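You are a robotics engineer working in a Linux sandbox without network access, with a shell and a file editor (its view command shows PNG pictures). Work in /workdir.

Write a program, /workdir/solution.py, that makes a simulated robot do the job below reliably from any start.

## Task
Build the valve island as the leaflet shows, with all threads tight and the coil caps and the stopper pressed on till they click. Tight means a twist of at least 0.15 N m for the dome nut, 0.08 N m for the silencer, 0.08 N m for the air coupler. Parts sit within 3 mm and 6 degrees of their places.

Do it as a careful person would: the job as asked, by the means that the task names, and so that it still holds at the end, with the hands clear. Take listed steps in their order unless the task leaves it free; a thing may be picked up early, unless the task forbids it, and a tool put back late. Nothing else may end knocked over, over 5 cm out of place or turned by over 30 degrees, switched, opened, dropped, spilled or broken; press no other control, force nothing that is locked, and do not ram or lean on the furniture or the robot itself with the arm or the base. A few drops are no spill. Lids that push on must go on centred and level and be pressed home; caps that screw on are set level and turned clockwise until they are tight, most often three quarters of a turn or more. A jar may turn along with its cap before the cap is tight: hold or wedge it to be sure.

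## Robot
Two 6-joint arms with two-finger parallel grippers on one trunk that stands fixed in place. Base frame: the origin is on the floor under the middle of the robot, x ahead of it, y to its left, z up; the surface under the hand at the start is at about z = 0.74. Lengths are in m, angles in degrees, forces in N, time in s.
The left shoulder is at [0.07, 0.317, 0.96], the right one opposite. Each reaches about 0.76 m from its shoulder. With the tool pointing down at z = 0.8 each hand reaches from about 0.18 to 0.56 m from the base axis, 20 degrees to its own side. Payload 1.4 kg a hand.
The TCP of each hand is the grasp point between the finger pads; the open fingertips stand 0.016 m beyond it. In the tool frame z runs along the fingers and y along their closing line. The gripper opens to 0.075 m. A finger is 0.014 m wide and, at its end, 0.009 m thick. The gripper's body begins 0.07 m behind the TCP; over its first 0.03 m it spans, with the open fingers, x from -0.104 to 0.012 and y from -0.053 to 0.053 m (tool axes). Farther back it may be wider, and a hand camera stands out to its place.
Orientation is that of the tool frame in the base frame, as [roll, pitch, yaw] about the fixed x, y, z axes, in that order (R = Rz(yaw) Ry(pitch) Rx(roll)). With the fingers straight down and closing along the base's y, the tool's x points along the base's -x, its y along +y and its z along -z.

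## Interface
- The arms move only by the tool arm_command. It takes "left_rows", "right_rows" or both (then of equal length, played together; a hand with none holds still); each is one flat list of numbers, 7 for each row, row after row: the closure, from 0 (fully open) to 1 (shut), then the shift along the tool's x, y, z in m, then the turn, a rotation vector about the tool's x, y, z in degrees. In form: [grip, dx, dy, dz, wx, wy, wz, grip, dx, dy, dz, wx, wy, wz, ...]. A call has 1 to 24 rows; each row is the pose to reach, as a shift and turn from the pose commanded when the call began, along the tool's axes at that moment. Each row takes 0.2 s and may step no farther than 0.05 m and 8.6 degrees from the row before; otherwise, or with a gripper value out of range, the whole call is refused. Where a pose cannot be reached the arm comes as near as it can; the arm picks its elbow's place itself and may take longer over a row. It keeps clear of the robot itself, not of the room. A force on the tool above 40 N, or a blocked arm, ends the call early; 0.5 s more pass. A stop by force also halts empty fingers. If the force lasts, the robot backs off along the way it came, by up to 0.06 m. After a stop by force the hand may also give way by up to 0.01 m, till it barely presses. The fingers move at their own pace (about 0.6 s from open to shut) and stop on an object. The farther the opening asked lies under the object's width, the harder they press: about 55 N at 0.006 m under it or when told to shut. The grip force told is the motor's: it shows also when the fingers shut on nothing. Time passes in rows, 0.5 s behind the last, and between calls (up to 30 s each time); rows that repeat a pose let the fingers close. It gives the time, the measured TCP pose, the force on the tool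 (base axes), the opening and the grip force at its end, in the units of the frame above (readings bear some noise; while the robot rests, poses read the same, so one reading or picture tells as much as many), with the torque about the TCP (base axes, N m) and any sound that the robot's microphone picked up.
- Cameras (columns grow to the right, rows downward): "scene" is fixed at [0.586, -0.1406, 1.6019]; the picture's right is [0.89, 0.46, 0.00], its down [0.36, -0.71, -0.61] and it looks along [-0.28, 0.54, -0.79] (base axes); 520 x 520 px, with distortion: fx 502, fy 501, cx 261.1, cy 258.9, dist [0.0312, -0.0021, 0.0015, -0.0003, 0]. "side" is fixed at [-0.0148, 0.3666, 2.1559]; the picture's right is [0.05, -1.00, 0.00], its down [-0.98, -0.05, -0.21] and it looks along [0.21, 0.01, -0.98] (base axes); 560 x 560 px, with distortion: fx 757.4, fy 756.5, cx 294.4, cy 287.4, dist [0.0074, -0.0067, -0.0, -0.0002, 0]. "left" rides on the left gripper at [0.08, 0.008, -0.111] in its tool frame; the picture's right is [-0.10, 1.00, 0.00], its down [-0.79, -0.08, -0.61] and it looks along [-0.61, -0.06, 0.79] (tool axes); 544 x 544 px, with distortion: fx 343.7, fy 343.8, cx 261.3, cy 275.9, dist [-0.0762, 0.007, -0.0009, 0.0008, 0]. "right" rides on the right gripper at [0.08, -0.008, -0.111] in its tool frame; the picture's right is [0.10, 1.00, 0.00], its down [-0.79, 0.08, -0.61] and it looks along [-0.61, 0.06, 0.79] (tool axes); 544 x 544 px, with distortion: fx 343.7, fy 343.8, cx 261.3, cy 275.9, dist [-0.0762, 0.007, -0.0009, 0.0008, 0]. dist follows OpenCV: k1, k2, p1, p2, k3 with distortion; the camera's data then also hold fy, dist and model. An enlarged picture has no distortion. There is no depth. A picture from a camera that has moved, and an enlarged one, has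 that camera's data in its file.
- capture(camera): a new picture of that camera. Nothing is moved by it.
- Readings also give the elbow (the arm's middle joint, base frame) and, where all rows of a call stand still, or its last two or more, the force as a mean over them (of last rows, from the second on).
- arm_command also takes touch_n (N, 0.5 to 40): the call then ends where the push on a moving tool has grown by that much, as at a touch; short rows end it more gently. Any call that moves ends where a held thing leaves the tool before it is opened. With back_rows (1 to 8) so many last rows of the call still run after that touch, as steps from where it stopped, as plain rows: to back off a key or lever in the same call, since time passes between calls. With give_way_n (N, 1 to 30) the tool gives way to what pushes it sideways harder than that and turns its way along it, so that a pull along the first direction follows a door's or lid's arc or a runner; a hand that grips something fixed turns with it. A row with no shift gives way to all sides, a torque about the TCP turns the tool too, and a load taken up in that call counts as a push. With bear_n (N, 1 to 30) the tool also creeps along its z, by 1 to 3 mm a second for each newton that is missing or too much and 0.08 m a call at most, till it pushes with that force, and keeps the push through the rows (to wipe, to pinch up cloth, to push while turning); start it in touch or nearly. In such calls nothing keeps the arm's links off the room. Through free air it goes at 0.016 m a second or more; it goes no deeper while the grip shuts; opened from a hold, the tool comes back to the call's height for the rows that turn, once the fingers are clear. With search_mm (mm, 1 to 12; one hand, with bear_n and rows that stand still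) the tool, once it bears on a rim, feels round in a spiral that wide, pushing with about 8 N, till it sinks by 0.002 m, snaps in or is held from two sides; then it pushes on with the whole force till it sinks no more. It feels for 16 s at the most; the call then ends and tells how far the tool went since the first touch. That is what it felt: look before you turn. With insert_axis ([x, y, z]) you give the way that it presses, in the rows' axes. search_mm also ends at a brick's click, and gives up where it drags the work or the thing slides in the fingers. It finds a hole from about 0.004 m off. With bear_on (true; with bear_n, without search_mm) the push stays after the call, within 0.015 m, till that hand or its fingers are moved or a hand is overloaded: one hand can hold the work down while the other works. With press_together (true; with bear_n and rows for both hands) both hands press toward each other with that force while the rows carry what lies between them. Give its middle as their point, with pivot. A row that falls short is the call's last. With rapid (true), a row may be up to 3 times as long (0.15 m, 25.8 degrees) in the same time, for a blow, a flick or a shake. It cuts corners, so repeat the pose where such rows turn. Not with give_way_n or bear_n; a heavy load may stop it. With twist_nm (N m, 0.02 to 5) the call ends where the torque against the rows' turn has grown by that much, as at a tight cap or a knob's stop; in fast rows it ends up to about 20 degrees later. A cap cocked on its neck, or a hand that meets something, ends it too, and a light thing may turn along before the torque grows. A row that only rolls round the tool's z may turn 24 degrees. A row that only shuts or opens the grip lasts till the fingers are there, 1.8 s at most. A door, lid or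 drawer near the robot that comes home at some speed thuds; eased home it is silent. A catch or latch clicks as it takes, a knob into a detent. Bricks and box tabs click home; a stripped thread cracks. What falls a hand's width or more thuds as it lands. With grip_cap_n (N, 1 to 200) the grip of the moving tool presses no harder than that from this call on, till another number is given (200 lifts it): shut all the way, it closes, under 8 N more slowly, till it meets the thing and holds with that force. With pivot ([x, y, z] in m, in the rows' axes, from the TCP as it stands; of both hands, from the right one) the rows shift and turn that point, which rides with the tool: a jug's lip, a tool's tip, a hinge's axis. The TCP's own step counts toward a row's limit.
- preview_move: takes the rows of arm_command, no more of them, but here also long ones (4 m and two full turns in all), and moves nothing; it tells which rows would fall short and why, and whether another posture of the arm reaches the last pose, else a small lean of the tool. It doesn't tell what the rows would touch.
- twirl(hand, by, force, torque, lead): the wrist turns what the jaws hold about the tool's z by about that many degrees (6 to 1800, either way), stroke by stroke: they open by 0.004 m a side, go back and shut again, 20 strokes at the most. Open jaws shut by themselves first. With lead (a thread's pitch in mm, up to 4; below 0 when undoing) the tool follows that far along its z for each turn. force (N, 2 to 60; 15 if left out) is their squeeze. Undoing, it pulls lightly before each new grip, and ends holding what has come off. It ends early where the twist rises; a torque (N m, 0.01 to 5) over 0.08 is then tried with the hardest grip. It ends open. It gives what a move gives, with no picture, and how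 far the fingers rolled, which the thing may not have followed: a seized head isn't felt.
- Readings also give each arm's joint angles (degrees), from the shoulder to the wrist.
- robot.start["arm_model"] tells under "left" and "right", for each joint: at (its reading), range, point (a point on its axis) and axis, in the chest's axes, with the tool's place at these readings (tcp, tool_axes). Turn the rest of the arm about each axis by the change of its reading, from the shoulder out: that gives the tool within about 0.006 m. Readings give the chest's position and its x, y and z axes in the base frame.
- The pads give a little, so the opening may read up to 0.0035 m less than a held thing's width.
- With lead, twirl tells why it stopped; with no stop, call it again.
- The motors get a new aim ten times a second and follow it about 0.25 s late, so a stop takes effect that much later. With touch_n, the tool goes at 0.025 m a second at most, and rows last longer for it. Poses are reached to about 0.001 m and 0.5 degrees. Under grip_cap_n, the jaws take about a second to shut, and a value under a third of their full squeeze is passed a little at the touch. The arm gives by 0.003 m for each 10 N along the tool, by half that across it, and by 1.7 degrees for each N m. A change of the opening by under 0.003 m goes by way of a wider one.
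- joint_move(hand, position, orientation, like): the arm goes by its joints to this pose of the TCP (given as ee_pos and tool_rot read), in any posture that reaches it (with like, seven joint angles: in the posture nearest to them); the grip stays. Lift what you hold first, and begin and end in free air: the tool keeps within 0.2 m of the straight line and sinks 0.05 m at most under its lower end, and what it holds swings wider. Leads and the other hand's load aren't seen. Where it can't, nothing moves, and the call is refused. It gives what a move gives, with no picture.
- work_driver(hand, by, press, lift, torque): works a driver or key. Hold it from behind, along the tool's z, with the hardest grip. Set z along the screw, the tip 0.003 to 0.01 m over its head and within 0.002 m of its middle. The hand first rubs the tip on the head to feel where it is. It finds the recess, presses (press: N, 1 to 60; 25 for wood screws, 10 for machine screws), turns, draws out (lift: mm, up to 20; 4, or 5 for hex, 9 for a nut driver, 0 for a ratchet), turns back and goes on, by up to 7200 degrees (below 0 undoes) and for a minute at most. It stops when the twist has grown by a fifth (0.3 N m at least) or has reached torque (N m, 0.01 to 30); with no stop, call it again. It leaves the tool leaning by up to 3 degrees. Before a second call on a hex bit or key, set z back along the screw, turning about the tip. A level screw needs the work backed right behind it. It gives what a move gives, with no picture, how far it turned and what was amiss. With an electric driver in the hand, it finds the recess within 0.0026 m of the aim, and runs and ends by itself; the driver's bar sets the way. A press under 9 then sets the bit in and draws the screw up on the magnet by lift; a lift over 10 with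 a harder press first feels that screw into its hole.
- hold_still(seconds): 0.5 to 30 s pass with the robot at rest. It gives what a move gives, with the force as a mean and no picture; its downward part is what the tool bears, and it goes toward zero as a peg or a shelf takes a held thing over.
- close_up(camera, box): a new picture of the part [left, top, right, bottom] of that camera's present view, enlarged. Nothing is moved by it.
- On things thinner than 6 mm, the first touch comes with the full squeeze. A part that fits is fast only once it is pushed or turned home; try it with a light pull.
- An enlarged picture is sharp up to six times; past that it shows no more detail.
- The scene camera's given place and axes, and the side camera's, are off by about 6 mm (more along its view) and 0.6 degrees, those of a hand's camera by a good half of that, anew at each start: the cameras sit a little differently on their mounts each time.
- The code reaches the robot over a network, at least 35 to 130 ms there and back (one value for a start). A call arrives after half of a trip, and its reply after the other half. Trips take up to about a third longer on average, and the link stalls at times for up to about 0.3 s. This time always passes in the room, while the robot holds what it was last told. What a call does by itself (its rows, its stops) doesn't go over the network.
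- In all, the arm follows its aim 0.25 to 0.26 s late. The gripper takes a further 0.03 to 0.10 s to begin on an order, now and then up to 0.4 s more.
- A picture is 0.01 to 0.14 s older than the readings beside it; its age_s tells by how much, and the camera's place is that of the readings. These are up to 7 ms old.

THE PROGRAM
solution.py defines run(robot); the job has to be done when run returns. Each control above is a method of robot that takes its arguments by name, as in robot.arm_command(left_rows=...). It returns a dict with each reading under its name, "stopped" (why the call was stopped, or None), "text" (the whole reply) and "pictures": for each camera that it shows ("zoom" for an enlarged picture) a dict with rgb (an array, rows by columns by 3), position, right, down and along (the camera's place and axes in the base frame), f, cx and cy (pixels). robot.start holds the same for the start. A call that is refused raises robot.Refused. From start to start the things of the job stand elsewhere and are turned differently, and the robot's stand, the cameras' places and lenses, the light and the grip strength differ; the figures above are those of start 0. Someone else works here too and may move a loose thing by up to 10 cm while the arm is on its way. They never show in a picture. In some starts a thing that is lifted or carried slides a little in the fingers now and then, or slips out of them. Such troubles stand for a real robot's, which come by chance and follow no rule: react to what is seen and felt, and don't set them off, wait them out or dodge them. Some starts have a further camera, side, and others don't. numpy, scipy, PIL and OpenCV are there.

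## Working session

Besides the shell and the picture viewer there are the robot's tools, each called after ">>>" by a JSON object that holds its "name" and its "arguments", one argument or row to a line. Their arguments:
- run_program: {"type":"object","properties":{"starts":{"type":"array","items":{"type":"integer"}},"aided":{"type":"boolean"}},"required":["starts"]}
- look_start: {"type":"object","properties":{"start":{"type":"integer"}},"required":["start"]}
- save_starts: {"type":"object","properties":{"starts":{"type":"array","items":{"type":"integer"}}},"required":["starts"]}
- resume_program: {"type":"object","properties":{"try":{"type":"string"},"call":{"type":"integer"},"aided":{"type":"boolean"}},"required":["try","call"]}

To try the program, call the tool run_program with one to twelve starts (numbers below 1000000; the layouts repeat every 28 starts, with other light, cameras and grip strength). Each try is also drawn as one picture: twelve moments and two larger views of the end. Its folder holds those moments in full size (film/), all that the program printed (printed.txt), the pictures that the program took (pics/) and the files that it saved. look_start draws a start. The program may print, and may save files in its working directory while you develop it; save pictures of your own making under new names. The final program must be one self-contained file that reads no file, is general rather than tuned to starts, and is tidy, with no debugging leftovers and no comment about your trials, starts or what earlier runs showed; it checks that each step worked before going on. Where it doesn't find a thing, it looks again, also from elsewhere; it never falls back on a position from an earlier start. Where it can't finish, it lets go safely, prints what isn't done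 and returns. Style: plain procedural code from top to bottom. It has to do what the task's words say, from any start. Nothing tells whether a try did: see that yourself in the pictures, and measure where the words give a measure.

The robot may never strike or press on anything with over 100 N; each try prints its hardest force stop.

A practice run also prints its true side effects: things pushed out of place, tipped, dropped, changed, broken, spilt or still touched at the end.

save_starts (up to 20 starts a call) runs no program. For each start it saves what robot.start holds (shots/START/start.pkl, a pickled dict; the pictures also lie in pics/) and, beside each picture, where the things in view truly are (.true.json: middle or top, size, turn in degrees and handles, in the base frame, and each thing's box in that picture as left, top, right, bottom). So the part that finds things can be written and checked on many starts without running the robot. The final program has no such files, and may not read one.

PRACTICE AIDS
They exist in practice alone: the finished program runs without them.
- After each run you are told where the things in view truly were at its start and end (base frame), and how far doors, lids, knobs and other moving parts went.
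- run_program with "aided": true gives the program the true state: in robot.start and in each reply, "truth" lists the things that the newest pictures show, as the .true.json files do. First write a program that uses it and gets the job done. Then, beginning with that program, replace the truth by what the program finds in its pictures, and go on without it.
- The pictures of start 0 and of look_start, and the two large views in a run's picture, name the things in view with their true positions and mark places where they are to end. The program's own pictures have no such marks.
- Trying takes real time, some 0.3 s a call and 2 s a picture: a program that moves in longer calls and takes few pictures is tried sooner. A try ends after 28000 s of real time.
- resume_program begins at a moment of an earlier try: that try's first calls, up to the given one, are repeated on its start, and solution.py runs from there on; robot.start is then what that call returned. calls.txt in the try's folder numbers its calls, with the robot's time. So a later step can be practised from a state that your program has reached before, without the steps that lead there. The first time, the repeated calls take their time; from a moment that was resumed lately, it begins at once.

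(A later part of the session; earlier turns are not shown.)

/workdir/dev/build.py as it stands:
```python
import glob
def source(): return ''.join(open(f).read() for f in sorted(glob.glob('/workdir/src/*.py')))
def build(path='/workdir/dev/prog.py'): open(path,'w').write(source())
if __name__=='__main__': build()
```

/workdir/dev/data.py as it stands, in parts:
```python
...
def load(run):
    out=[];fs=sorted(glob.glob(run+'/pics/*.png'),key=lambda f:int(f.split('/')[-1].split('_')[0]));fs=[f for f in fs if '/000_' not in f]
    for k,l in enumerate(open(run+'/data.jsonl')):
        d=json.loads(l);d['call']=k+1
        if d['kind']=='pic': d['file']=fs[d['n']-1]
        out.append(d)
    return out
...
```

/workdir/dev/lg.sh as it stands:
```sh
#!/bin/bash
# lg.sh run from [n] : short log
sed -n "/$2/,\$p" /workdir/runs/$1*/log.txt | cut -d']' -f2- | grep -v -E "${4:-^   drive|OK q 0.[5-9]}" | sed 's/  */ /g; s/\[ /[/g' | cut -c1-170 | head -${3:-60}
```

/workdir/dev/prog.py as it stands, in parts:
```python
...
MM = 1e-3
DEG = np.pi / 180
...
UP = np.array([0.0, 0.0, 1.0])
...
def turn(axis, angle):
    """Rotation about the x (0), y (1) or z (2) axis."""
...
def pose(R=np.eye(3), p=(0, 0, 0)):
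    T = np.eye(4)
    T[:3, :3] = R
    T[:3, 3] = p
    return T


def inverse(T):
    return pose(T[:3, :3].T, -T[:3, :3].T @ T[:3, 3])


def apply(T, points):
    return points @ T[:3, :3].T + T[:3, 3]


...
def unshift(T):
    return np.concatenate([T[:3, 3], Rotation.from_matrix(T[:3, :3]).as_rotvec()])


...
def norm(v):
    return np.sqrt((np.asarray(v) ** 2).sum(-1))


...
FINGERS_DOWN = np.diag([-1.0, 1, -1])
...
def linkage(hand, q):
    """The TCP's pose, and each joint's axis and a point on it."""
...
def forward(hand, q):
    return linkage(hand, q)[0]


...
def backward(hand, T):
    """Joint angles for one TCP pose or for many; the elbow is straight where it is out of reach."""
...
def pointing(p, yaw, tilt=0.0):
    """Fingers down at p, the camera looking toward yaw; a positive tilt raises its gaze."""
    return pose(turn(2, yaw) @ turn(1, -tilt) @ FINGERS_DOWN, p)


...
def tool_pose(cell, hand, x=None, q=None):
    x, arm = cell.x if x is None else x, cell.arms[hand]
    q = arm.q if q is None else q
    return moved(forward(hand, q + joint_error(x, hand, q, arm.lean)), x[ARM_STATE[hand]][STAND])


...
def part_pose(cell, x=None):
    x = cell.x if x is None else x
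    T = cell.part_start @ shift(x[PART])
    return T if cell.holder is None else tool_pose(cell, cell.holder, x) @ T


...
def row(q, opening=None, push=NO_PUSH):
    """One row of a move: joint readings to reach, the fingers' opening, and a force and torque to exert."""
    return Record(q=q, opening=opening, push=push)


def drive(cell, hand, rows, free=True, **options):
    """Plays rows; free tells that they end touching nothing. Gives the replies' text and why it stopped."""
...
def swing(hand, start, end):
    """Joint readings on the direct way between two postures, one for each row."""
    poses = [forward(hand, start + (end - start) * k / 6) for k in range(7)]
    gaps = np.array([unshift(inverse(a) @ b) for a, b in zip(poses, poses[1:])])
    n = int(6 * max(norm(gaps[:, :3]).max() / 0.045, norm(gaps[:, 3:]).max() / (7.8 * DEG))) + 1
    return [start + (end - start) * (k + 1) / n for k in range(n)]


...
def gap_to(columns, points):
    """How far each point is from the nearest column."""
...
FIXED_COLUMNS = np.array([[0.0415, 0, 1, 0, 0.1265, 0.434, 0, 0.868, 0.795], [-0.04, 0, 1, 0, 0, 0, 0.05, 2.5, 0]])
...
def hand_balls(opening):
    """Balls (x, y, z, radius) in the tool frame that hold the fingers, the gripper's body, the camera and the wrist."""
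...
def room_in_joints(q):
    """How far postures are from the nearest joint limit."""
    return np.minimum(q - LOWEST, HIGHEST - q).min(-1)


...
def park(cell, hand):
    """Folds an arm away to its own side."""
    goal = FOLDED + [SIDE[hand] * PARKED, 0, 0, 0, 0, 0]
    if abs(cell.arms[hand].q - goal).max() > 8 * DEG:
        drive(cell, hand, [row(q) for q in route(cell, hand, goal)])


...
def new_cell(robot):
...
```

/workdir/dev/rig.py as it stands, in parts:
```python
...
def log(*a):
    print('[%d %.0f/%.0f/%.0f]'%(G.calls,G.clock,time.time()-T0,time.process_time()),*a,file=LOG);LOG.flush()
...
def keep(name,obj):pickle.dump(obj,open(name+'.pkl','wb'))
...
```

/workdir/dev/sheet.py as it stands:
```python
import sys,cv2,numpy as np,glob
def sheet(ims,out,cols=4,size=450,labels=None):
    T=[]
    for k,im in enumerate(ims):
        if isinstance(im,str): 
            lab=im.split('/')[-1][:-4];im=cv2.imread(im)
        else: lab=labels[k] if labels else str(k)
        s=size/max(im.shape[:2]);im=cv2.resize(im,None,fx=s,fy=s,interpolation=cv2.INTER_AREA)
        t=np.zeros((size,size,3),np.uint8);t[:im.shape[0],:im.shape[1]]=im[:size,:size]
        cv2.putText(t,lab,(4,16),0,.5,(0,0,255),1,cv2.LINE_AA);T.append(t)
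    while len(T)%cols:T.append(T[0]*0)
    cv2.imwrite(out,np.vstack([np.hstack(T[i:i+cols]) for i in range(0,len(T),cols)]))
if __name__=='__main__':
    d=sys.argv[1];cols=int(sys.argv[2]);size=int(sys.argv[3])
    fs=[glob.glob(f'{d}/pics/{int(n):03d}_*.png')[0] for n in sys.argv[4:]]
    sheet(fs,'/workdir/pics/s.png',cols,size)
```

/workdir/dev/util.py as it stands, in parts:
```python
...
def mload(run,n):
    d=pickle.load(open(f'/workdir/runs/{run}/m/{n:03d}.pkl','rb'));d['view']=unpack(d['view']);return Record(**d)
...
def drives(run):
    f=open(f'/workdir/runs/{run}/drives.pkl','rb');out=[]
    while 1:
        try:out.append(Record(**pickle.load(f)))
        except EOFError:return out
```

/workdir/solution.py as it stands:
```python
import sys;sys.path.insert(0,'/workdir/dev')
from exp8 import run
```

>>> {"name": "run_program", "arguments": {
  "starts": [24,1,7]
}}

```text
start 24: the program ran to its end; ended at 132 s after 59 calls; force stops 0; side effects: vi silencer1 is still touched; picture: runs/018_start24/film.png
truly, at the start (base frame, m): valve manifold middle [0.361, 0.357, 0.776], turned -89.0 degrees; valve gasket middle [0.38, 0.531, 0.741], turned 81.0 degrees; air valve middle [0.483, 0.692, 0.764], turned 18.0 degrees; solenoid coil middle [0.259, 0.499, 0.753], turned 61.0 degrees; valve gasket middle [0.462, 0.484, 0.741], turned -73.0 degrees; air valve middle [0.493, 0.574, 0.764], turned 39.0 degrees; solenoid coil middle [0.443, 0.092, 0.753], turned 119.0 degrees; valve gasket middle [0.354, 0.742, 0.741], turned -104.0 degrees; air valve middle [0.654, 0.415, 0.764], turned 162.0 degrees; solenoid coil middle [0.41, 0.169, 0.753], turned -164.0 degrees; clamp bar middle [0.329, 0.633, 0.75], turned 7.0 degrees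; coil cap middle [0.28, 0.211, 0.747], turned -160.0 degrees; coil cap middle [0.467, 0.012, 0.747], turned 76.0 degrees; coil cap middle [0.289, 0.029, 0.747], turned 169.0 degrees; dome nut middle [0.508, 0.184, 0.746], turned -71.0 degrees; dome nut middle [0.303, 0.167, 0.746], turned 45.0 degrees
truly, at the end (base frame, m): valve manifold middle [0.365, 0.363, 0.776], turned -86.0 degrees; valve gasket middle [0.38, 0.531, 0.741], turned 81.0 degrees; air valve middle [0.483, 0.692, 0.764], turned 18.0 degrees; solenoid coil middle [0.259, 0.499, 0.753], turned 61.0 degrees; valve gasket middle [0.462, 0.484, 0.741], turned -73.0 degrees; air valve middle [0.493, 0.574, 0.764], turned 39.0 degrees; solenoid coil middle [0.443, 0.092, 0.753], turned 119.0 degrees; valve gasket middle [0.354, 0.742, 0.741], turned -104.0 degrees; air valve middle [0.654, 0.415, 0.764], turned 162.0 degrees; solenoid coil middle [0.41, 0.169, 0.753], turned -164.0 degrees; clamp bar middle [0.329, 0.633, 0.75], turned 7.0 degrees; coil cap middle [0.28, 0.211, 0.747], turned -160.0 degrees; coil cap middle [0.467, 0.012, 0.747], turned 76.0 degrees; coil cap middle [0.289, 0.029, 0.747], turned 169.0 degrees; dome nut middle [0.508, 0.184, 0.746], turned -71.0 degrees; dome nut middle [0.303, 0.167, 0.746], turned 45.0 degrees

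start 1: the program ran to its end; ended at 212 s after 134 calls; force stops 0; side effects: none; picture: runs/018_start1/film.png
truly, at the start (base frame, m): valve manifold middle [0.463, -0.036, 0.776], turned -96.0 degrees; valve gasket middle [0.493, 0.27, 0.741], turned -92.0 degrees; air valve middle [0.38, 0.202, 0.764], turned 52.0 degrees; solenoid coil middle [0.397, -0.227, 0.753], turned 6.0 degrees; valve gasket middle [0.452, 0.368, 0.741], turned -45.0 degrees; air valve middle [0.571, 0.083, 0.764], turned 125.0 degrees; solenoid coil middle [0.61, -0.443, 0.753], turned -176.0 degrees; valve gasket middle [0.687, 0.209, 0.741], turned 58.0 degrees; air valve middle [0.567, 0.183, 0.764], turned 44.0 degrees; solenoid coil middle [0.572, -0.156, 0.753], turned -115.0 degrees; clamp bar middle [0.552, -0.296, 0.744], turned 57.0 degrees; coil cap middle [0.444, -0.339, 0.747], turned -103.0 degrees; coil cap middle [0.453, -0.262, 0.747], turned 71.0 degrees; coil cap middle [0.547, -0.22, 0.747], turned 31.0 degrees; dome nut middle [0.706, 0.123, 0.746], turned 134.0 degrees; dome nut middle [0.349, -0.059, 0.746], turned 23.0 degrees
truly, at the end (base frame, m): valve manifold middle [0.463, -0.034, 0.776], turned -96.0 degrees; valve gasket middle [0.493, 0.27, 0.741], turned -92.0 degrees; air valve middle [0.38, 0.202, 0.764], turned 52.0 degrees; solenoid coil middle [0.397, -0.227, 0.753], turned 6.0 degrees; valve gasket middle [0.452, 0.368, 0.741], turned -45.0 degrees; air valve middle [0.571, 0.083, 0.764], turned 125.0 degrees; solenoid coil middle [0.61, -0.443, 0.753], turned -176.0 degrees; valve gasket middle [0.687, 0.209, 0.741], turned 58.0 degrees; air valve middle [0.567, 0.183, 0.764], turned 44.0 degrees; solenoid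 coil middle [0.572, -0.156, 0.753], turned -115.0 degrees; clamp bar middle [0.552, -0.296, 0.744], turned 57.0 degrees; coil cap middle [0.444, -0.339, 0.747], turned -103.0 degrees; coil cap middle [0.453, -0.262, 0.747], turned 71.0 degrees; coil cap middle [0.547, -0.22, 0.747], turned 31.0 degrees; dome nut middle [0.706, 0.123, 0.746], turned 134.0 degrees; dome nut middle [0.349, -0.059, 0.746], turned 23.0 degrees

start 7: the program ran to its end; ended at 42 s after 28 calls; force stops 0; side effects: none; picture: runs/018_start7/film.png
truly, at the start (base frame, m): valve manifold middle [0.356, 0.414, 0.776], turned -87.0 degrees; valve gasket middle [0.619, 0.52, 0.741], turned -146.0 degrees; air valve middle [0.494, 0.656, 0.764], turned 130.0 degrees; solenoid coil middle [0.269, 0.465, 0.753], turned 76.0 degrees; valve gasket middle [0.535, 0.431, 0.741], turned 5.0 degrees; air valve middle [0.269, 0.559, 0.764], turned 4.0 degrees; solenoid coil middle [0.405, 0.067, 0.753], turned -159.0 degrees; valve gasket middle [0.54, 0.755, 0.741], turned 144.0 degrees; air valve middle [0.529, 0.57, 0.764], turned 135.0 degrees; solenoid coil middle [0.268, 0.308, 0.753], turned -16.0 degrees; clamp bar middle [0.475, 0.41, 0.758], turned -90.0 degrees; coil cap middle [0.268, 0.015, 0.747], turned -43.0 degrees; coil cap middle [0.358, 0.093, 0.747], turned 87.0 degrees; coil cap middle [0.486, 0.291, 0.747], turned -110.0 degrees; dome nut middle [0.275, 0.097, 0.746], turned -51.0 degrees; dome nut middle [0.515, 0.501, 0.746], turned 156.0 degrees
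truly, at the end (base frame, m): valve manifold middle [0.356, 0.414, 0.776], turned -87.0 degrees; valve gasket middle [0.619, 0.52, 0.741], turned -146.0 degrees; air valve middle [0.494, 0.656, 0.764], turned 130.0 degrees; solenoid coil middle [0.269, 0.465, 0.753], turned 76.0 degrees; valve gasket middle [0.535, 0.431, 0.741], turned 5.0 degrees; air valve middle [0.269, 0.559, 0.764], turned 4.0 degrees; solenoid coil middle [0.405, 0.067, 0.753], turned -159.0 degrees; valve gasket middle [0.54, 0.755, 0.741], turned 144.0 degrees; air valve middle [0.529, 0.57, 0.764], turned 135.0 degrees; solenoid coil middle [0.268, 0.308, 0.753], turned -16.0 degrees; clamp bar middle [0.475, 0.41, 0.758], turned -90.0 degrees; coil cap middle [0.268, 0.015, 0.747], turned -43.0 degrees; coil cap middle [0.358, 0.093, 0.747], turned 87.0 degrees; coil cap middle [0.486, 0.291, 0.747], turned -110.0 degrees; dome nut middle [0.275, 0.097, 0.746], turned -51.0 degrees; dome nut middle [0.515, 0.501, 0.746], turned 156.0 degrees
Traceback (most recent call last):
  File "/workdir/dev/rig.py", line 66, in run
    try:f(Proxy(robot))
        ~^^^^^^^^^^^^^^
  File "/workdir/dev/exp8.py", line 15, in run
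    plan=fetch(cell,seat);hand=plan.hand;arm=cell.arms[hand]
  File "/workdir/dev/exp6.py", line 8, in fetch
    if not take(cell,plan):raise Exception('take failed')
                           ^^^^^^^^^^^^^^^^^^^^^^^^^^^^^^
Exception: take failed
```

```bash
cd /workdir; for s in 24 1 7; do echo == $s; dev/lg.sh 018_start$s 'CHECKPOINT' 300 | grep -v -E '^$|^left_|^right_|^chest|^: |^,|^s:' | head -42 | cut -c1-200; done
```

```text
== 24
 CHECKPOINT 0 32
 plan silencer left cost 1.7 site [0. 0. 11.] tilt 0 
 held [0.71 -0.02 0.37 1.49 0.32 -4.94]
 off [-2.34 1.15 31.1 ] [0.66 2.51 -0.36] F [0.6 0. 0. ] M [0.01 0.01 0.01] w 16.0
 off [-0.88 -1.78 15.65] [0.13 1. 0.17] F [0.4 0. 0.3] M [0.01 0.02 0.01] w 16.0
 off [0.31 0.81 2.52] [0.26 -0.46 0.15] F [-0.2 -0.9 4.2] M [0.07 0. 0. ] w 16.0
 off [0.3 0.72 3.72] [0.48 -0.27 0.15] F [-0.2 -0.9 4.2] M [0.07 0. 0. ] w 16.0
 off [0.22 1.04 3.17] [0.45 -0.32 -0.04] F [-1.7 0.1 4.8] M [-0.04 -0.05 -0.04] w 16.0
 q [-10.55 25.06 121.43 30.39 -0.62 12.64]
 STOP twirl the grip shut on nothing
 ee_pos: [0.0404, -0.5477, 1.0087]
fingers rolled: 120.0
strokes: 2
stopped: the grip shut on nothing
 measure 24 silencer FAIL q 0.05 sup 5 strain -1.0 moved [0. 0. 0.] [0. 0. 0.]
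 measure 25 manifold FAIL q 0.10 sup 40 strain -1.0 moved [0. 0. 0.] [0. 0. 0.]
 off [5.58 -1.9 12.28] [-0.44 4.02 43.38] F [-0.63 1.12 2.8 ] M [-0.02 -0.09 0.02] w 2.3
 STOP twirl the grip shut on nothing
 1713, 0.2836, 1.2057]
fingers rolled: 0.0
strokes: 0
stopped: the grip shut on nothing
 measure 26 silencer FAIL q 0.14 sup 32 strain -1.0 moved [0. 0. 0.] [0. 0. 0.]
 measure 27 manifold FAIL q 0.20 sup 96 strain -1.0 moved [0. 0. 0.] [0. 0. 0.]
 off [5.58 -1.9 12.28] [-0.44 4.02 43.38] F [-0.3 0.1 3.6] M [0.04 -0.06 0.02] w 0.2
 STOP twirl the jaws are shut, and hold nothing
 : [0.0407, -0.5478, 1.0086]
fingers rolled: 0.0
strokes: 0
stopped: the jaws are shut, and hold nothing
 measure 28 silencer FAIL q 0.17 sup 36 strain -1.0 moved [0. 0. 0.] [0. 0. 0.]
 measure 29 manifold FAIL q 0.33 sup 128 strain 113.6 moved [0. 0. 0.] [0. 0. 0.]
 off [5.58 -1.9 12.28] [-0.44 4.02 43.38] F [-0.12 0.33 1.8 ] M [0.02 -0.06 -0.02] w 0.2
 STOP twirl the jaws are shut, and hold nothing
 s: [0.0407, -0.5478, 1.0086]
fingers rolled: 0.0
strokes: 0
stopped: the jaws are shut, and hold nothing
 measure 30 silencer FAIL q 0.10 sup 24 strain -1.0 moved [0. 0. 0.] [0. 0. 0.]
 measure 31 manifold FAIL q 0.31 sup 106 strain 93.3 moved [0. 0. 0.] [0. 0. 0.]
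 off [5.58 -1.9 12.28] [-0.44 4.02 43.38] F [-0.3 0.28 1.08] M [-0.01 0.02 -0.01] w 0.2
 STOP twirl the jaws are shut, and hold nothing
== 1
 CHECKPOINT 0 45
 plan silencer right cost 1.9 site [0. 0. 11.] tilt 0 
 held [1.3 0.14 0.71 -10.43 -8.43 1.36]
 off [-0.53 4.17 31.08] [-0.55 2.8 -0.38] F [-0.6 -0.4 0.5] M [-0.04 0.01 0. ] w 16.0
 off [-0.36 0.35 13.9 ] [-0.31 0.86 0.04] F [-0.7 0. 0.2] M [0.02 0.03 0.04] w 16.0
 off [-0.97 1.28 3.46] [0.36 -0. 0.15] F [0.5 -1.2 4.5] M [0.03 0.04 0.02] w 16.0
 off [-0.24 0.78 2.78] [0.29 0.05 0.13] F [0.5 -1.2 4.5] M [0.03 0.04 0.02] w 16.0
 off [-0.25 0.84 2.76] [0.35 0.17 0.02] F [-0.4 0.5 7.3] M [-0.03 -0.02 0.01] w 16.0
 q [19.45 46.37 85.22 47.86 0.84 -23.66]
 turned None off [1.51 -0.41 2.88] [0.67 -0.33 -59.67] F [1.9 1. 2.3] M [-0.04 0.1 0.02] w 16.0
 measure 32 manifold OK q 0.37 sup 42 strain 21.6 moved [-3.31 4.74 3.38] [0.84 0.44 0.06]
 off [3.97 -4.68 0.59] [0.12 -1.05 -59.65] F [1.9 1. 2.3] M [-0.04 0.1 0.02] w 16.0
 measure 34 manifold OK q 0.30 sup 51 strain 9.6 moved [0.5 -0.85 -0.16] [-0.17 -0.07 0.04]
 off [3.32 -4.72 1.82] [0.2 -0.88 -59.49] F [-2. -0.8 -0.1] M [0. 0. -0.01] w 31.0
 turned None off [2.93 -5.67 1.67] [0.25 0.91 -120.12] F [2.3 -0.8 2.2] M [0.06 0.01 0.05] w 0.1
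 measure 35 silencer FAIL q 0.56 sup 191 strain 64.1 moved [0. 0. 0.] [0. 0. 0.]
 measure 36 manifold OK q 0.38 sup 76 strain 4.4 moved [0.73 1.33 1. ] [0.2 -0.04 -0.01]
 off [2.83 -8.03 0.24] [0.08 0.69 -120.15] F [2.3 -0.8 2.2] M [0.06 0.01 0.05] w 0.1
 measure 38 manifold OK q 0.48 sup 78 strain 13.4 moved [0.55 -1.69 -0.77] [-0.26 -0.16 0.11]
 off [2.16 -7.27 1.59] [0.12 0.06 -120.32] F [-2.7 -1. 0.1] M [-0.03 -0.01 -0.03] w 31.2
 turned None off [0.4 -1.6 1.74] [-0.34 -4.13 179.43] F [1.8 0.9 1.1] M [0.01 0.05 0.01] w 0.1
 measure 39 silencer FAIL q 0.47 sup 205 strain 61.6 moved [0. 0. 0.] [0. 0. 0.]
 measure 40 manifold OK q 0.38 sup 123 strain 9.9 moved [1.5 -3.62 -1.58] [-0.58 -0.22 0.05]
 off [-1.07 1.02 1.95] [0.25 -4.9 179.24] F [1.8 0.9 1.1] M [0.01 0.05 0.01] w 0.1
 off [-0.54 1.45 2.65] [1.03 -3.38 179.28] F [-2.1 -0.6 0.4] M [-0.01 0.01 -0.01] w 31.0
 turned None off [2.06 6.03 2.41] [2.15 -5.72 119.28] F [1.5 0.9 2. ] M [0. 0. 0.] w 0.0
 measure 43 silencer FAIL q 0.17 sup 77 strain -1.0 moved [0. 0. 0.] [0. 0. 0.]
 measure 44 manifold FAIL q 0.26 sup 62 strain -1.0 moved [0. 0. 0.] [0. 0. 0.]
 off [2.6 5.03 1.94] [2.17 -5.69 119.28] F [1.5 0.9 2. ] M [0. 0. 0.] w 0.0
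 off [-0.35 2.19 2.44] [2.47 -3.13 119.6 ] F [-2.1 0. 1.4] M [-0.02 -0.01 0.02] w 31.1
 turned None off [6.7 0.31 1.48] [3.34 -4.36 59.7 ] F [2.2 0.9 1.9] M [0.04 0. 0.03] w 0.0
 measure 47 silencer FAIL q 0.62 sup 238 strain 62.4 moved [0. 0. 0.] [0. 0. 0.]
 measure 48 manifold FAIL q 0.17 sup 35 strain -1.0 moved [0. 0. 0.] [0. 0. 0.]
 off [6.45 -0.78 1.2 ] [3.46 -4.42 59.72] F [2.2 0.9 1.9] M [0.04 0. 0.03] w 0.0
 measure 50 manifold FAIL q 0.19 sup 104 strain -1.0 moved [0. 0. 0.] [0. 0. 0.]
 off [2.13 -1.79 2.07] [2.63 -1.7 59.97] F [-2.3 -1.1 0.7] M [0. -0.04 -0.04] w 31.0
 turned None off [0.84 0.9 2.19] [5.88 -1.47 0.58] F [2.6 0.2 2.1] M [-0.01 -0.02 0.01] w 0.0
 measure 51 silencer OK q 0.39 sup 172 strain 32.4 moved [-1.91 0.68 -0.36] [1.44 1.5 0.12]
 measure 52 manifold OK q 0.44 sup 117 strain 2.4 moved [-0.16 1.36 1. ] [0.23 0.05 0.03]
 off [1.31 -2.56 1.37] [4.2 -0.15 0.7 ] F [2.6 0.2 2.1] M [-0.01 -0.02 0.01] w 0.0
 measure 54 manifold FAIL q 0.21 sup 117 strain -1.0 moved [0. 0. 0.] [0. 0. 0.]
 off [1.24 -2.82 1.12] [3.19 0.22 0.8 ] F [-2.1 -1.1 0.4] M [-0.03 -0.05 -0.01] w 31.0
== 7
 CHECKPOINT 0 26
 plan coupler left cost 0.8 site [0. 0. 31.] tilt 0 
 measure 10 coupler FAIL q 0.00 sup 0 strain 0.0 moved [0. 0. 0.] [0. 0. 0.]
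 Traceback (most recent call last):
 File "/workdir/dev/rig.py", line 66, in run
 try:f(Proxy(robot))
 ~^^^^^^^^^^^^^^
 File "/workdir/dev/exp8.py", line 15, in run
 File "/workdir/dev/exp6.py", line 8, in fetch
 if not take(cell,plan):raise Exception('take failed')
 ^^^^^^^^^^^^^^^^^^^^^^^^^^^^^^
Exception: take failed
 end
```

```bash
cd /workdir; rm -f pics/s.png; python - <<'E'
import sys,glob;sys.path.insert(0,'dev')
from sheet import sheet
g=lambda r,*n:[f for k in n for f in glob.glob(f'runs/{r}/m/{k:03d}_*.jpg')]
sheet(g('018_start1',27,28,29,30,32,33,34,35)+g('018_start24',23,25,27)+g('018_start7',10),'pics/s.png',4,400)
E
dev/lg.sh 018_start1 ' q ' 8 'measure' | cut -c1-200
```

```text
 drive left 18 err [0.9 4.45 -5.85] dq [0.63 0.72 0.07 0.23 -0.23 -0.21] F [1.2 -0.9 0.4] w 75.2 z 139.1 
 drive left 25 err [2.29 2.78 0.29] dq [0.56 -0.3 0.45 -0.49 -0.27 -0.49] F [0.5 -0.8 -1.4] w 60.1 z 175.6 
 drive left 8 err [0.86 1.95 0.81] dq [0.27 0.04 -0.25 0.27 -0.07 -0.08] F [-2.7 1.3 0. ] w 75.2 z 168.6 
 drive left 12 err [-4.54 -2.37 -1.76] dq [-0.58 -0.15 0.53 -0.37 -0.25 0.38] F [0.6 -2.1 -1. ] w 59.9 z 164.0 
 drive left 19 err [-0.67 -0.27 0.12] dq [-0.14 -0.05 0.05 0.03 0.13 0.12] F [1.7 -2.7 0.2] w 75.0 z 155.7 
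 drive left 23 err [-2.9 -1.93 -0.45] dq [0.5 0. 0.1 0.3 0.2 -0.4] F [0.3 0.5 1.2] w 75.0 z 264.4 
 drive right 22 err [0.49 4.86 -1.14] dq [0.4 0.24 -0.14 -0.53 0.4 0.02] F [-3.5 -0.8 0.6] w 59.9 z 190.8 
 drive right 8 err [2.14 -3.62 -1.7 ] dq [-0.74 0.14 0.26 -0.32 0.17 -0.17] F [1.5 -0.1 0.3] w 75.3 z 139.1 
```

View /workdir/pics/s.png

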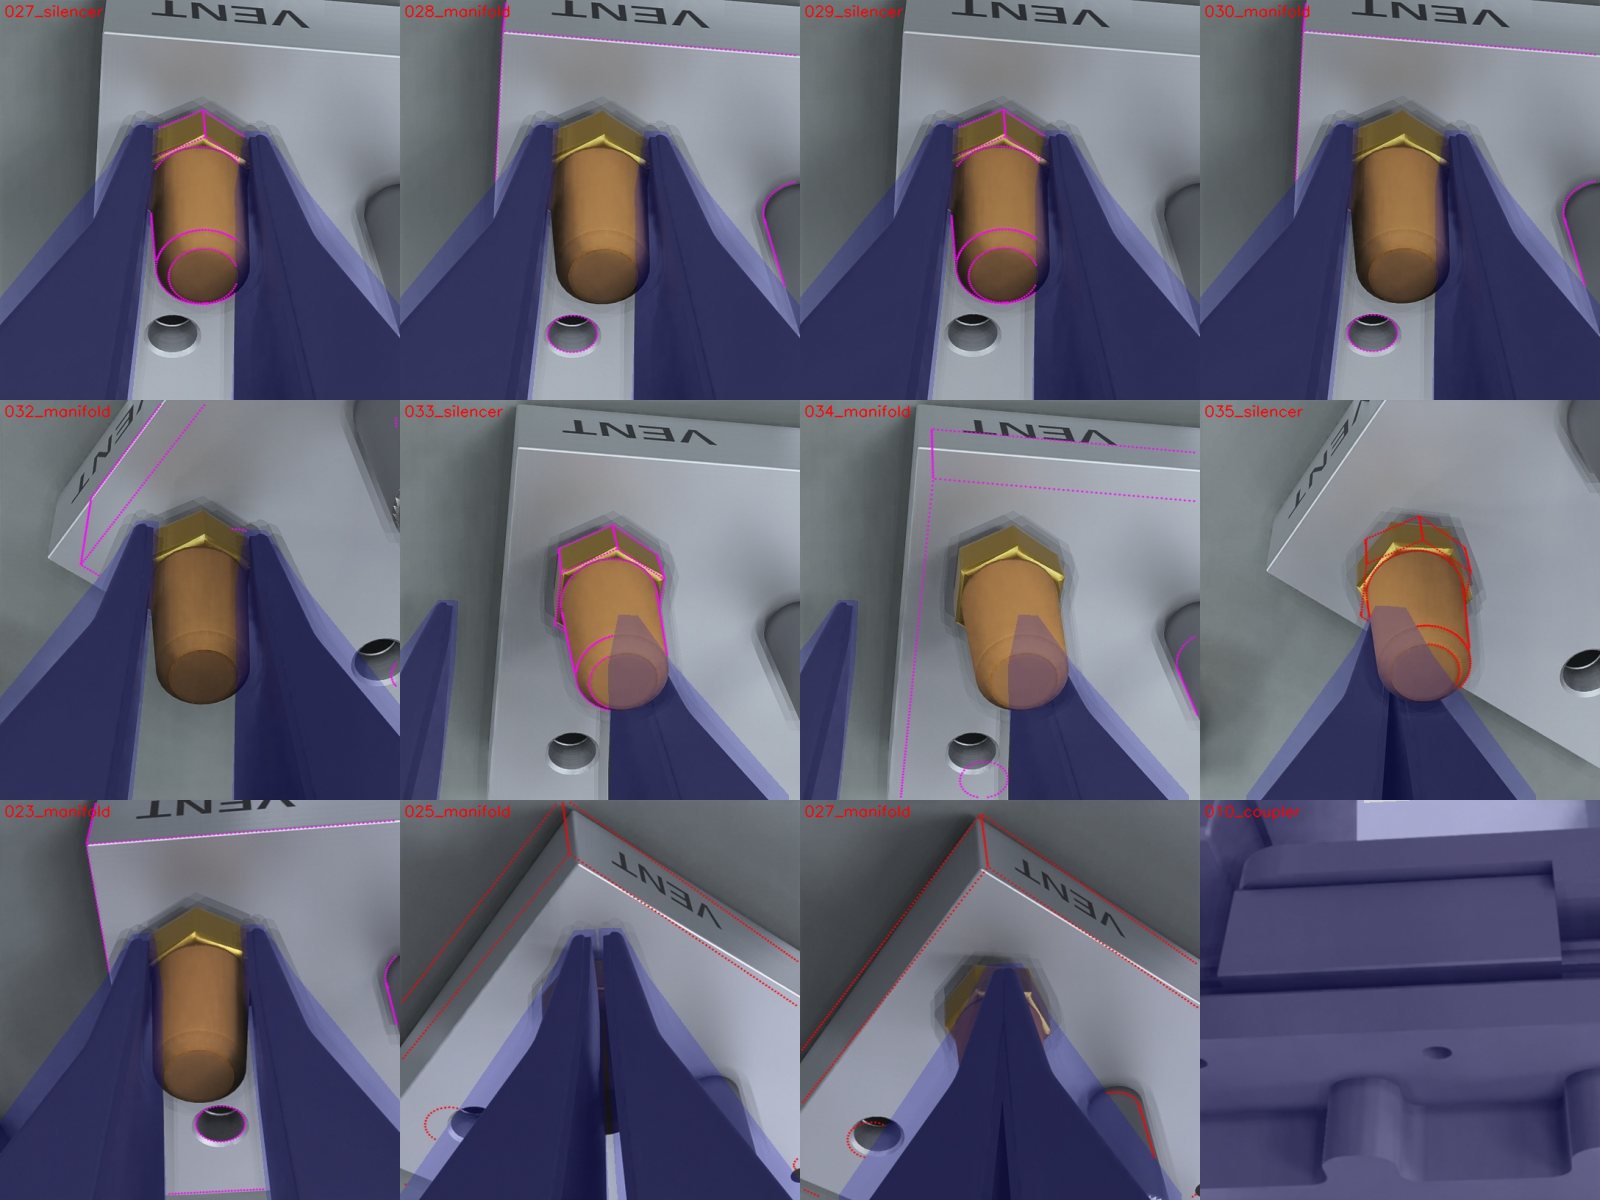

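```bash
cd /workdir; dev/lg.sh 018_start1 'q .19' 9 'measure|off' | cut -c1-200; dev/lg.sh 018_start7 'CHECKP' 4 'zzz'; python - <<'E'
import sys;sys.path.insert(0,'dev')
from util import *
d=pickle.load(open('runs/018_start7/ck_0.pkl','rb'))
print([(t.kind,(t.pose[:3,3]*1000).round().tolist()) for t in d['cell'].things if t.kind in('coupler','nut','silencer')])
m=mload('018_start7',10);print(tool_pose(m.cell,'left'),part_pose(m.cell))
for d in drives('018_start1')[-24:-18]:print(d.extra,d.opt,d.rows[-1][1][2],(d.aim1-forward('right',d.q1))[:3,3]/MM)
E
```

```text
 CHECKPOINT 0 26
 plan coupler left cost 0.8 site [0. 0. 31.] tilt 0 
 drive left 12 err [-148.89 -41.7 -49.24] dq [-21.67 0.14 19.55 -1.61 6.62 21.74] F [5.9 7.1 13.7] w 33.4 z 23.4 
 measure 10 coupler FAIL q 0.00 sup 0 strain 0.0 moved [0. 0. 0.] [0. 0. 0.]
[('silencer', [634.0, 344.0, 740.0]), ('silencer', [431.0, 215.0, 740.0]), ('nut', [520.0, 495.0, 740.0]), ('nut', [271.0, 96.0, 740.0]), ('coupler', [386.0, 205.0, 740.0])]
[[-0.91 -0.38 -0.14  0.24]
 [-0.41  0.85  0.33  0.17]
 [-0.    0.36 -0.93  0.76]
 [ 0.    0.    0.    1.  ]] [[-0.43 -0.9  -0.    0.39]
 [ 0.9  -0.43 -0.    0.21]
 [-0.   -0.    1.    0.74]
 [ 0.    0.    0.    1.  ]]
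0.6582183970000015 {'twist_nm': 0.2} -3.0 [-1.93 -3.78 -2.42]
0.5936828730000085 {} 0.0 [-5.08  4.83 -7.15]
0.6790752959999962 {'twist_nm': 0.2} -3.0 [-10.33   4.05  -0.44]
0.7949174749999939 {} 0.0 [-7.57  8.43 -8.06]
0.5717449499999985 {'twist_nm': 0.2} -3.0 [-15.04   2.73  -2.24]
0.5931633040000035 {} 0.0 [-7.87  8.21 -8.14]
```

```bash
cd /workdir; grep -n -A400 'q \[ 19' runs/018_start1/log.txt | grep -E 'drive' | cut -d']' -f2- | sed 's/  */ /g' | head -6; tail -32 runs/018_start7/texts.txt | grep -v -E '^right|^chest' | cut -c1-330; tail -4 runs/018_start7/calls.txt | cut -c1-200; grep drive runs/018_start7/log.txt | tail -3 | sed 's/  */ /g'
```

```text
 drive right 10 {'twist_nm': 0.2} err [-0.18 -0.96 0.41] dq [ 0.07 -0.2 0.15 -0.02 -0.46 0.12] F [1.9 1. 2.3] w 16.0 z 45.0 
 drive right 10 err [ 4.08 -4.95 -1.1 ] dq [-0.78 0.73 -1.06 0.49 -0.03 0.58] F [-2. -0.8 -0.1] w 31.0 z 40.5 
 drive right 10 {'twist_nm': 0.2} err [ 5.59 -1.87 -0.73] dq [-0.3 0.49 -0.75 -0.4 -0.35 0.64] F [ 2.3 -0.8 2.2] w 0.1 z 39.6 
 drive right 10 err [ 2.31 -1.87 0.56] dq [-0.29 0.13 -0.42 0.12 -0.05 0.42] F [-2.7 -1. 0.1] w 31.2 z 39.1 
 drive right 10 {'twist_nm': 0.2} err [ 9.71 -2.15 -0.03] dq [-0.21 0.11 -0.36 -1.58 -1. 0.04] F [1.8 0.9 1.1] w 0.1 z 38.9 
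 drive right 10 err [-5.06 1.52 -0.55] dq [ 0.4 -0.96 1.92 -1.09 -0.09 -0.55] F [-2.1 -0.6 0.4] w 31.0 z 37.9 
left joints allow a turn about the tool's z of: [170.0, -50.0]
26 capture {'camera': 'left'} 
 
27 arm_command {'left_rows': 15} 
 clock: 41.6
left_ee_pos: [0.2388, 0.1698, 0.762]
left_tool_rot: [158.9, 0.1, -152.7]
left_ft_force: [5.9, 7.1, 13.7]
left_moment: [-0.14, -0.18, 0.19]
left_gripper_width: 0.0334
left_gripper_force: 0.1
left_joint angles: [33.6, 31.8, 0.0, 123.0, 43.7, 100.1, 62.5]
left_elbow: [0.194, 0.2115, 1.1839]
left hand out of reach, approached as far as the arm can: row 10 (row 10: the arm would meet the robot's body; short by 0.011 m and 3.0 degrees)
left joints allow a turn about the tool's z of: [0.0, -50.0]
28 close_up {'camera': 'left', 'box': [169.76037286461053, 383.4475171257912, 314.59148572705385, 528.2786299882346]} 
 
25 35.1 s arm_command
26 35.1 s capture
27 41.6 s arm_command
28 41.7 s close_up
[23 31/43/5] drive left 13 err [ 27.93 15.57 -32.67] dq [-13.97 7.28 -11.6 -0.9 21.95 -17.21] F [-1.9 -0.8 -0.7] w 60.0 z 100.6 
[25 35/49/5] drive left 9 err [-119.5 57.72 -27.27] dq [ 9.24 -42.78 50.34 -38.17 6.29 -38.77] F [ 0.5 -1. -0.2] w 75.0 z 124.1 T
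[27 42/58/9] drive left 12 err [-148.89 -41.7 -49.24] dq [-21.67 0.14 19.55 -1.61 6.62 21.74] F [ 5.9 7.1 13.7] w 33.4 z 23.4 
```

```bash
cd /workdir; grep -E -B1 'out of reach|^[0-9]+ arm_comm|left_joint angles|left_ee_pos' runs/018_start7/texts.txt | grep -E 'out of reach|^[0-9]+ arm_comm|left_joint angles|left_ee_pos' | tail -26 | cut -c1-260; grep -h -o 'out of reach.*' runs/*/texts.txt | sed 's/[0-9.]\+/N/g' | sort | uniq -c | sort -rn | head; grep -c 'out of reach' runs/01*/texts.txt | grep -v ':0'; python - <<'E'
import sys;sys.path.insert(0,'dev')
from util import *
for d in drives('018_start7')[-4:]:print(d.q0/DEG,d.rows[-1][0]/DEG,d.q1/DEG,d.extra,len(d.rows))
E
```

```text
2 arm_command {'right_rows': 24} 
left_ee_pos: [0.0374, 0.547, 1.0071]
left_joint angles: [-95.3, -5.3, 0.0, 102.6, 71.8, 90.0, -0.2]
12 arm_command {'left_rows': 13} 
left_ee_pos: [0.3464, 0.3785, 0.9513]
left_joint angles: [-17.5, 21.5, 0.0, 87.1, 78.0, 84.8, -3.2]
15 arm_command {'left_rows': 17} 
left_ee_pos: [0.3238, 0.3617, 0.8916]
left_joint angles: [14.3, -2.2, 0.0, 140.2, 31.9, 122.8, -74.2]
18 arm_command {'left_rows': 16} 
left_ee_pos: [0.2514, 0.4245, 0.8972]
left_joint angles: [-39.3, -23.2, 0.0, 144.1, 33.4, 74.1, -29.5]
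21 arm_command {'left_rows': 14} 
left_ee_pos: [0.2493, 0.4033, 0.8942]
left_joint angles: [-33.7, -24.4, 0.0, 144.6, 35.0, 81.1, -9.7]
left hand out of reach, approached as far as the arm can: row 3 (row 3: the arm would meet the robot's body; short by 0.004 m and 2.0 degrees)
23 arm_command {'left_rows': 16} 
left_ee_pos: [0.3486, 0.4716, 0.8397]
left_joint angles: [-37.3, 30.1, 0.0, 99.9, 51.6, 84.6, 30.1]
25 arm_command {'left_rows': 11} 
left_ee_pos: [0.2455, 0.3867, 0.864]
left_joint angles: [-6.1, -23.2, 0.0, 153.5, 31.8, 126.2, 63.6]
27 arm_command {'left_rows': 15} 
left_ee_pos: [0.2388, 0.1698, 0.762]
left_joint angles: [33.6, 31.8, 0.0, 123.0, 43.7, 100.1, 62.5]
left hand out of reach, approached as far as the arm can: row 10 (row 10: the arm would meet the robot's body; short by 0.011 m and 3.0 degrees)
      3 out of reach, approached as far as the arm can: row N (row N: the arm would meet the robot's body; short by N m and N degrees)
runs/011_start2/texts.txt:1
runs/018_start7/texts.txt:2
[ 39.65 -22.81 143.83  33.38 -16.08 -29.84] [ -1.93 -36.36 149.81  45.76  24.25  91.4 ] [ 33.7 -24.4 144.6  35.   -8.9  -9.7] -1.7184196990000014 13
[ 33.92 -24.15 144.34  35.14  -8.79  -9.5 ] [ 51.27  22.82 111.5   52.5  -27.35  47.31] [37.3 30.1 99.9 51.6 -5.4 30.1] 0.5764005489999979 13
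[37.29 30.34 99.83 51.51 -5.38 29.98] [ -3.14  19.58 103.16  69.97  29.91 102.37] [  6.1 -23.2 153.5  31.8  36.2  63.6] 1.4886039080000009 9
[  6.65 -22.99 153.29  31.35  35.98  62.68] [-11.93  31.66 103.45  45.31   3.48  40.76] [-33.6  31.8 123.   43.7  10.1  62.5] -0.5288414760000002 12
```

```bash
cd /workdir; cat > dev/exp9.py <<'E'
from rig import *
import re
@guarded
def run(robot):
    cell=new_cell(robot);hand='left';arm=cell.arms[hand];cell.things=[]
    park(cell,'right')
    T=pointing(np.array([.40,.3,.93]),0.0);drive(cell,hand,[row(q) for q in swing(hand,arm.q,backward(hand,T))])
    rnd=np.random.default_rng(0);out=[];n=0
    q0=backward(hand,arm.aim)
    while n<420:
        p=np.array([rnd.uniform(.1,.3),rnd.uniform(-.1,.62),rnd.uniform(.75,.8) if n%2 else rnd.uniform(.8,1.0)])
        h=np.arctan2(p[1]-.3,p[0]-.06)
        G=pose(turn(2,h+rnd.uniform(-1,1)*np.pi)@turn(1,rnd.uniform(-1,.6))@turn(0,rnd.uniform(-.3,.3))@FINGERS_DOWN,p)
        q=backward(hand,G)
        if room_in_joints(q)<0.03 or norm((forward(hand,q)-G)[:3,3])>MM:continue
        qs=[q0+(q-q0)*k for k in np.linspace(0,1,25)[1:]**.6];nums=[]
        for u in qs:
            x=unshift(inverse(arm.aim)@forward(hand,u));nums+=[0.5,*x[:3],*(x[3:]/DEG)]
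        try:r=robot.preview_move(left_rows=[float(x) for x in nums])
        except Exception as e:log(e);continue
        n+=1;out.append((qs,r['text']))
    keep('probe',out)
E
echo "import sys;sys.path.insert(0,'/workdir/dev')
from exp9 import run" > solution.py
```

```text
(no output)
```

>>> {"name": "run_program", "arguments": {
  "starts": [7]
}}

```text
start 7: the program ran to its end; ended at 36 s after 422 calls; force stops 0; side effects: none; picture: runs/019_start7/film.png
truly, at the start (base frame, m): valve manifold middle [0.356, 0.414, 0.776], turned -87.0 degrees; valve gasket middle [0.619, 0.52, 0.741], turned -146.0 degrees; air valve middle [0.494, 0.656, 0.764], turned 130.0 degrees; solenoid coil middle [0.269, 0.465, 0.753], turned 76.0 degrees; valve gasket middle [0.535, 0.431, 0.741], turned 5.0 degrees; air valve middle [0.269, 0.559, 0.764], turned 4.0 degrees; solenoid coil middle [0.405, 0.067, 0.753], turned -159.0 degrees; valve gasket middle [0.54, 0.755, 0.741], turned 144.0 degrees; air valve middle [0.529, 0.57, 0.764], turned 135.0 degrees; solenoid coil middle [0.268, 0.308, 0.753], turned -16.0 degrees; clamp bar middle [0.475, 0.41, 0.758], turned -90.0 degrees; coil cap middle [0.268, 0.015, 0.747], turned -43.0 degrees; coil cap middle [0.358, 0.093, 0.747], turned 87.0 degrees; coil cap middle [0.486, 0.291, 0.747], turned -110.0 degrees; dome nut middle [0.275, 0.097, 0.746], turned -51.0 degrees; dome nut middle [0.515, 0.501, 0.746], turned 156.0 degrees
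truly, at the end (base frame, m): valve manifold middle [0.356, 0.414, 0.776], turned -87.0 degrees; valve gasket middle [0.619, 0.52, 0.741], turned -146.0 degrees; air valve middle [0.494, 0.656, 0.764], turned 130.0 degrees; solenoid coil middle [0.269, 0.465, 0.753], turned 76.0 degrees; valve gasket middle [0.535, 0.431, 0.741], turned 5.0 degrees; air valve middle [0.269, 0.559, 0.764], turned 4.0 degrees; solenoid coil middle [0.405, 0.067, 0.753], turned -159.0 degrees; valve gasket middle [0.54, 0.755, 0.741], turned 144.0 degrees; air valve middle [0.529, 0.57, 0.764], turned 135.0 degrees; solenoid coil middle [0.268, 0.308, 0.753], turned -16.0 degrees; clamp bar middle [0.475, 0.41, 0.758], turned -90.0 degrees; coil cap middle [0.268, 0.015, 0.747], turned -43.0 degrees; coil cap middle [0.358, 0.093, 0.747], turned 87.0 degrees; coil cap middle [0.486, 0.291, 0.747], turned -110.0 degrees; dome nut middle [0.275, 0.097, 0.746], turned -51.0 degrees; dome nut middle [0.515, 0.501, 0.746], turned 156.0 degrees
```

```bash
cd /workdir; tail -3 runs/019_start7/log.txt | cut -c1-200; python - <<'E'
import pickle,re,collections
o=pickle.load(open('runs/019_start7/probe.pkl','rb'))
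c=collections.Counter(w for q,t in o for w in set(re.findall(r'row \d+: ([^;)]*)',t)));print(c)
for q,t in [x for x in o if 'body' in x[1]][:2]+o[:1]:print(t[-600:]);print()
E
```

```text
[1 5/3/1]   drive right 23  err [-3.72 -0.17 -0.38] dq [-0.3  0.1  0.  -0.1 -0.9 -0.3] F [ 0.2 -1.9  1.1] w 75.2 z 267.9 
[2 7/4/1]   drive left 4  err [ 0.12 -1.69 -2.35] dq [-0.3   0.68 -0.34  0.26 -0.1  -0.5 ] F [-1.5  0.2  0.1] w 75.0 z 188.0 
[422 7/101/3] end
Counter({"the arm would meet the robot's body": 150, 'joint 6 at its end (1 is at the shoulder': 3})
left hand would fall short: row 21, 22, 23, 24 (row 21: the arm would meet the robot's body; short by 0.004 m and 1.0 degrees; no clear posture reaches the last pose from here; it does with the tool turned by [-11.0, 11.0, -2.0] degrees about the base axes)

left hand would fall short: row 23, 24 (row 23: the arm would meet the robot's body; short by 0.005 m and 1.0 degrees; no clear posture reaches the last pose from here; it does with the tool turned by [-13.0, 5.0, 6.0] degrees about the base axes)

every row is in reach
```

```bash
cd /workdir; cat > dev/self1.py <<'E'
from util import *
import re
o=pickle.load(open('runs/019_start7/probe.pkl','rb'))
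ok=[];bad=[]
for qs,t in o:
    m=re.search(r'row (\d+): the arm would meet.*?short by ([\d.]+)',t)
    if m:k=int(m.group(1))-1;ok+=qs[max(k-3,0):k];bad.append((qs[k],float(m.group(2))))
    elif 'every' in t:ok+=qs[-5::2]
def feats(q):
    T,_,(b,l,e,w,_,_)=linkage('left',q);balls=hand_balls(0.04);P=apply(T,balls[:,:3]);r=balls[:,3]
    plat=(gap_to(FIXED_COLUMNS[:1],P)-r);k=plat.argmin()
    def seg(P,a,b):
        t=np.clip((P-a)@(b-a)/norm(b-a)**2,0,1);return norm(P-a-t[:,None]*(b-a))
    up=seg(P,l,e)-r;base=seg(P,b-.1*UP,b+.03*UP)-r;fore=(seg(P,e,w)-r)[balls[:,0]>.06]
    return np.r_[plat[k]/MM,balls[k,:3]/MM,up.min()/MM,base.min()/MM,fore.min()/MM,norm((w-b)[:2])/MM]
if __name__=='__main__':
  np.set_printoptions(precision=0,linewidth=200)
  B=np.array([feats(q) for q,s in bad]);O=np.array([feats(q) for q in ok])
  print('ok min',O.min(0),np.percentile(O,2,0))
  print('plat bad',np.sort(B[:,0]))
  for f,(q,s) in sorted(zip(map(tuple,B),bad),key=lambda x:-x[0][0])[:40:2]:print(np.array(f),q/DEG,s)
  print(O[np.argsort(O[:,0])[:12]])
E
OMP_NUM_THREADS=1 python dev/self1.py
```

```text
ok min [ -25.  -98.  -47. -215.   28.   27.   66.    2.] [ -12.  -98.  -47. -215.   50.   59.   86.  118.]
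plat bad [-35. -32. -27. -26. -25. -25. -24. -22. -21. -20. -20. -19. -19. -19. -19. -19. -18. -18. -17. -17. -17. -16. -16. -14. -14. -14. -14. -13. -13. -13. -12. -12. -12. -12. -12. -12. -12. -12. -12.
 -11. -11. -11. -11. -11. -11. -11. -11. -11. -11. -10. -10. -10. -10. -10. -10. -10.  -9.  -9.  -9.  -9.  -9.  -9.  -8.  -8.  -8.  -8.  -8.  -8.  -7.  -7.  -7.  -7.  -7.  -6.  -6.  -6.  -6.  -6.
  -6.  -6.  -5.  -5.  -5.  -5.  -4.  -4.  -4.  -4.  -4.  -4.  -3.  -3.  -3.  -3.  -2.  -2.  -2.  -2.  -2.  -1.  -1.  -1.  -1.  -1.  -0.   0.   0.   0.   1.   1.   2.   2.   2.   2.   2.   2.   2.
   2.   2.   3.   3.   3.   3.   4.   4.   4.   4.   4.   4.   5.   5.   6.   6.   6.   7.   7.   7.  10.  10.  11.  13.  26.  39.  44.  47.  47.  54.  57.  66.  69.]
[ 69.   7.  25.  16.  36.  23. 143.  11.] [  3. -70. 144.  78.  31.  59.] 0.007
[ 57.  -7.  25.  16.  59.  70.  85. 172.] [ 18. -21. 135.  77. -19.  23.] 0.004
[ 47.   7. -25.  16.  56.  63. 140.  95.] [-13. -42. 141.  67.  -7. -63.] 0.003
[ 44.  -7. -25.  16.  65.  75. 127. 172.] [ 54. -21. 135.  78.  -1.  66.] 0.007
[ 26.   6.  47. -76.  33.  45. 139. 192.] [  8.  -2. 150.  29. -11.  -2.] 0.009
[ 11. -36. -47. -76. 176. 174. 125. 299.] [ 49.  29. 128.  46.  15. -62.] 0.005
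[ 10. -25. -30. -10. 128. 139. 167. 217.] [-20.  -1. 142.  48. -40. -99.] 0.004
[  7.   7. -29.  -2.  55.  78. 121. 241.] [-29.   2. 135.  57.   6. -17.] 0.004
[  6.  -1.  29.  -2. 119. 138. 137. 197.] [ 60. -12. 140.  46.  -3.  60.] 0.007
[  6. -36.  47. -76. 135. 138. 168. 212.] [ 20.   9. 148.  26.  43.  79.] 0.006
[   5.   88.   10. -130.  121.  125.  144.  274.] [ 78.  26. 134.  35. -10. -35.] 0.003
[   4.   88.   10. -130.   51.   29.  139.  124.] [ 18. -21. 163.  13.  -8.  -6.] 0.008
[  4. -36. -32. -19. 211. 271. 158. 340.] [-58.  22. 111.  46. -25. -74.] 0.014
[  4. -15.  47. -76. 161. 156. 157. 253.] [ 37.  14. 138.  36.  24.  69.] 0.012
[  3. -36.  47. -76. 121. 115. 145. 222.] [ 21.   8. 145.  41.   7.  73.] 0.009
[  3.   7.  41. -44.  55.  77. 123. 239.] [ 35.   8. 139.  48. -19.  18.] 0.004
[  2.   7. -44. -58. 147. 152. 139. 238.] [ 30.   8. 140.  41.   1. -80.] 0.008
[  2. -95. -41. -44. 206. 236. 170. 317.] [-42.  34. 123.  31. -47. -83.] 0.007
[  2.   7. -26.  11. 119. 130. 125. 282.] [  2.  29. 133.  49.  14. -40.] 0.01
[  2. -17. -30. -10. 143. 160. 139. 208.] [-65.  -7. 140.  26.   1. -47.] 0.008
[[ -25.   88.  -10. -130.  127.  124.  139.  192.]
 [ -24.   88.  -10. -130.  225.  294.  148.  345.]
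 [ -23.   88.  -10. -130.  142.  126.  144.  211.]
 [ -21.   88.  -10. -130.  147.  130.  144.  218.]
 [ -21.   88.  -10. -130.  152.  165.  142.  215.]
 [ -20.   88.  -10. -130.  153.  134.  143.  225.]
 [ -19.  -44.    0. -170.  124.  124.  171.  197.]
 [ -18.  -44.    0. -170.  102.  116.  171.  166.]
 [ -18.   88.   10. -130.  221.  303.  163.  348.]
 [ -18.   88.  -10. -130.  134.  129.  139.  201.]
 [ -15.   88.  -10. -130.  158.  169.  142.  223.]
 [ -15.   88.   10. -130.  136.  128.  139.  223.]]
```

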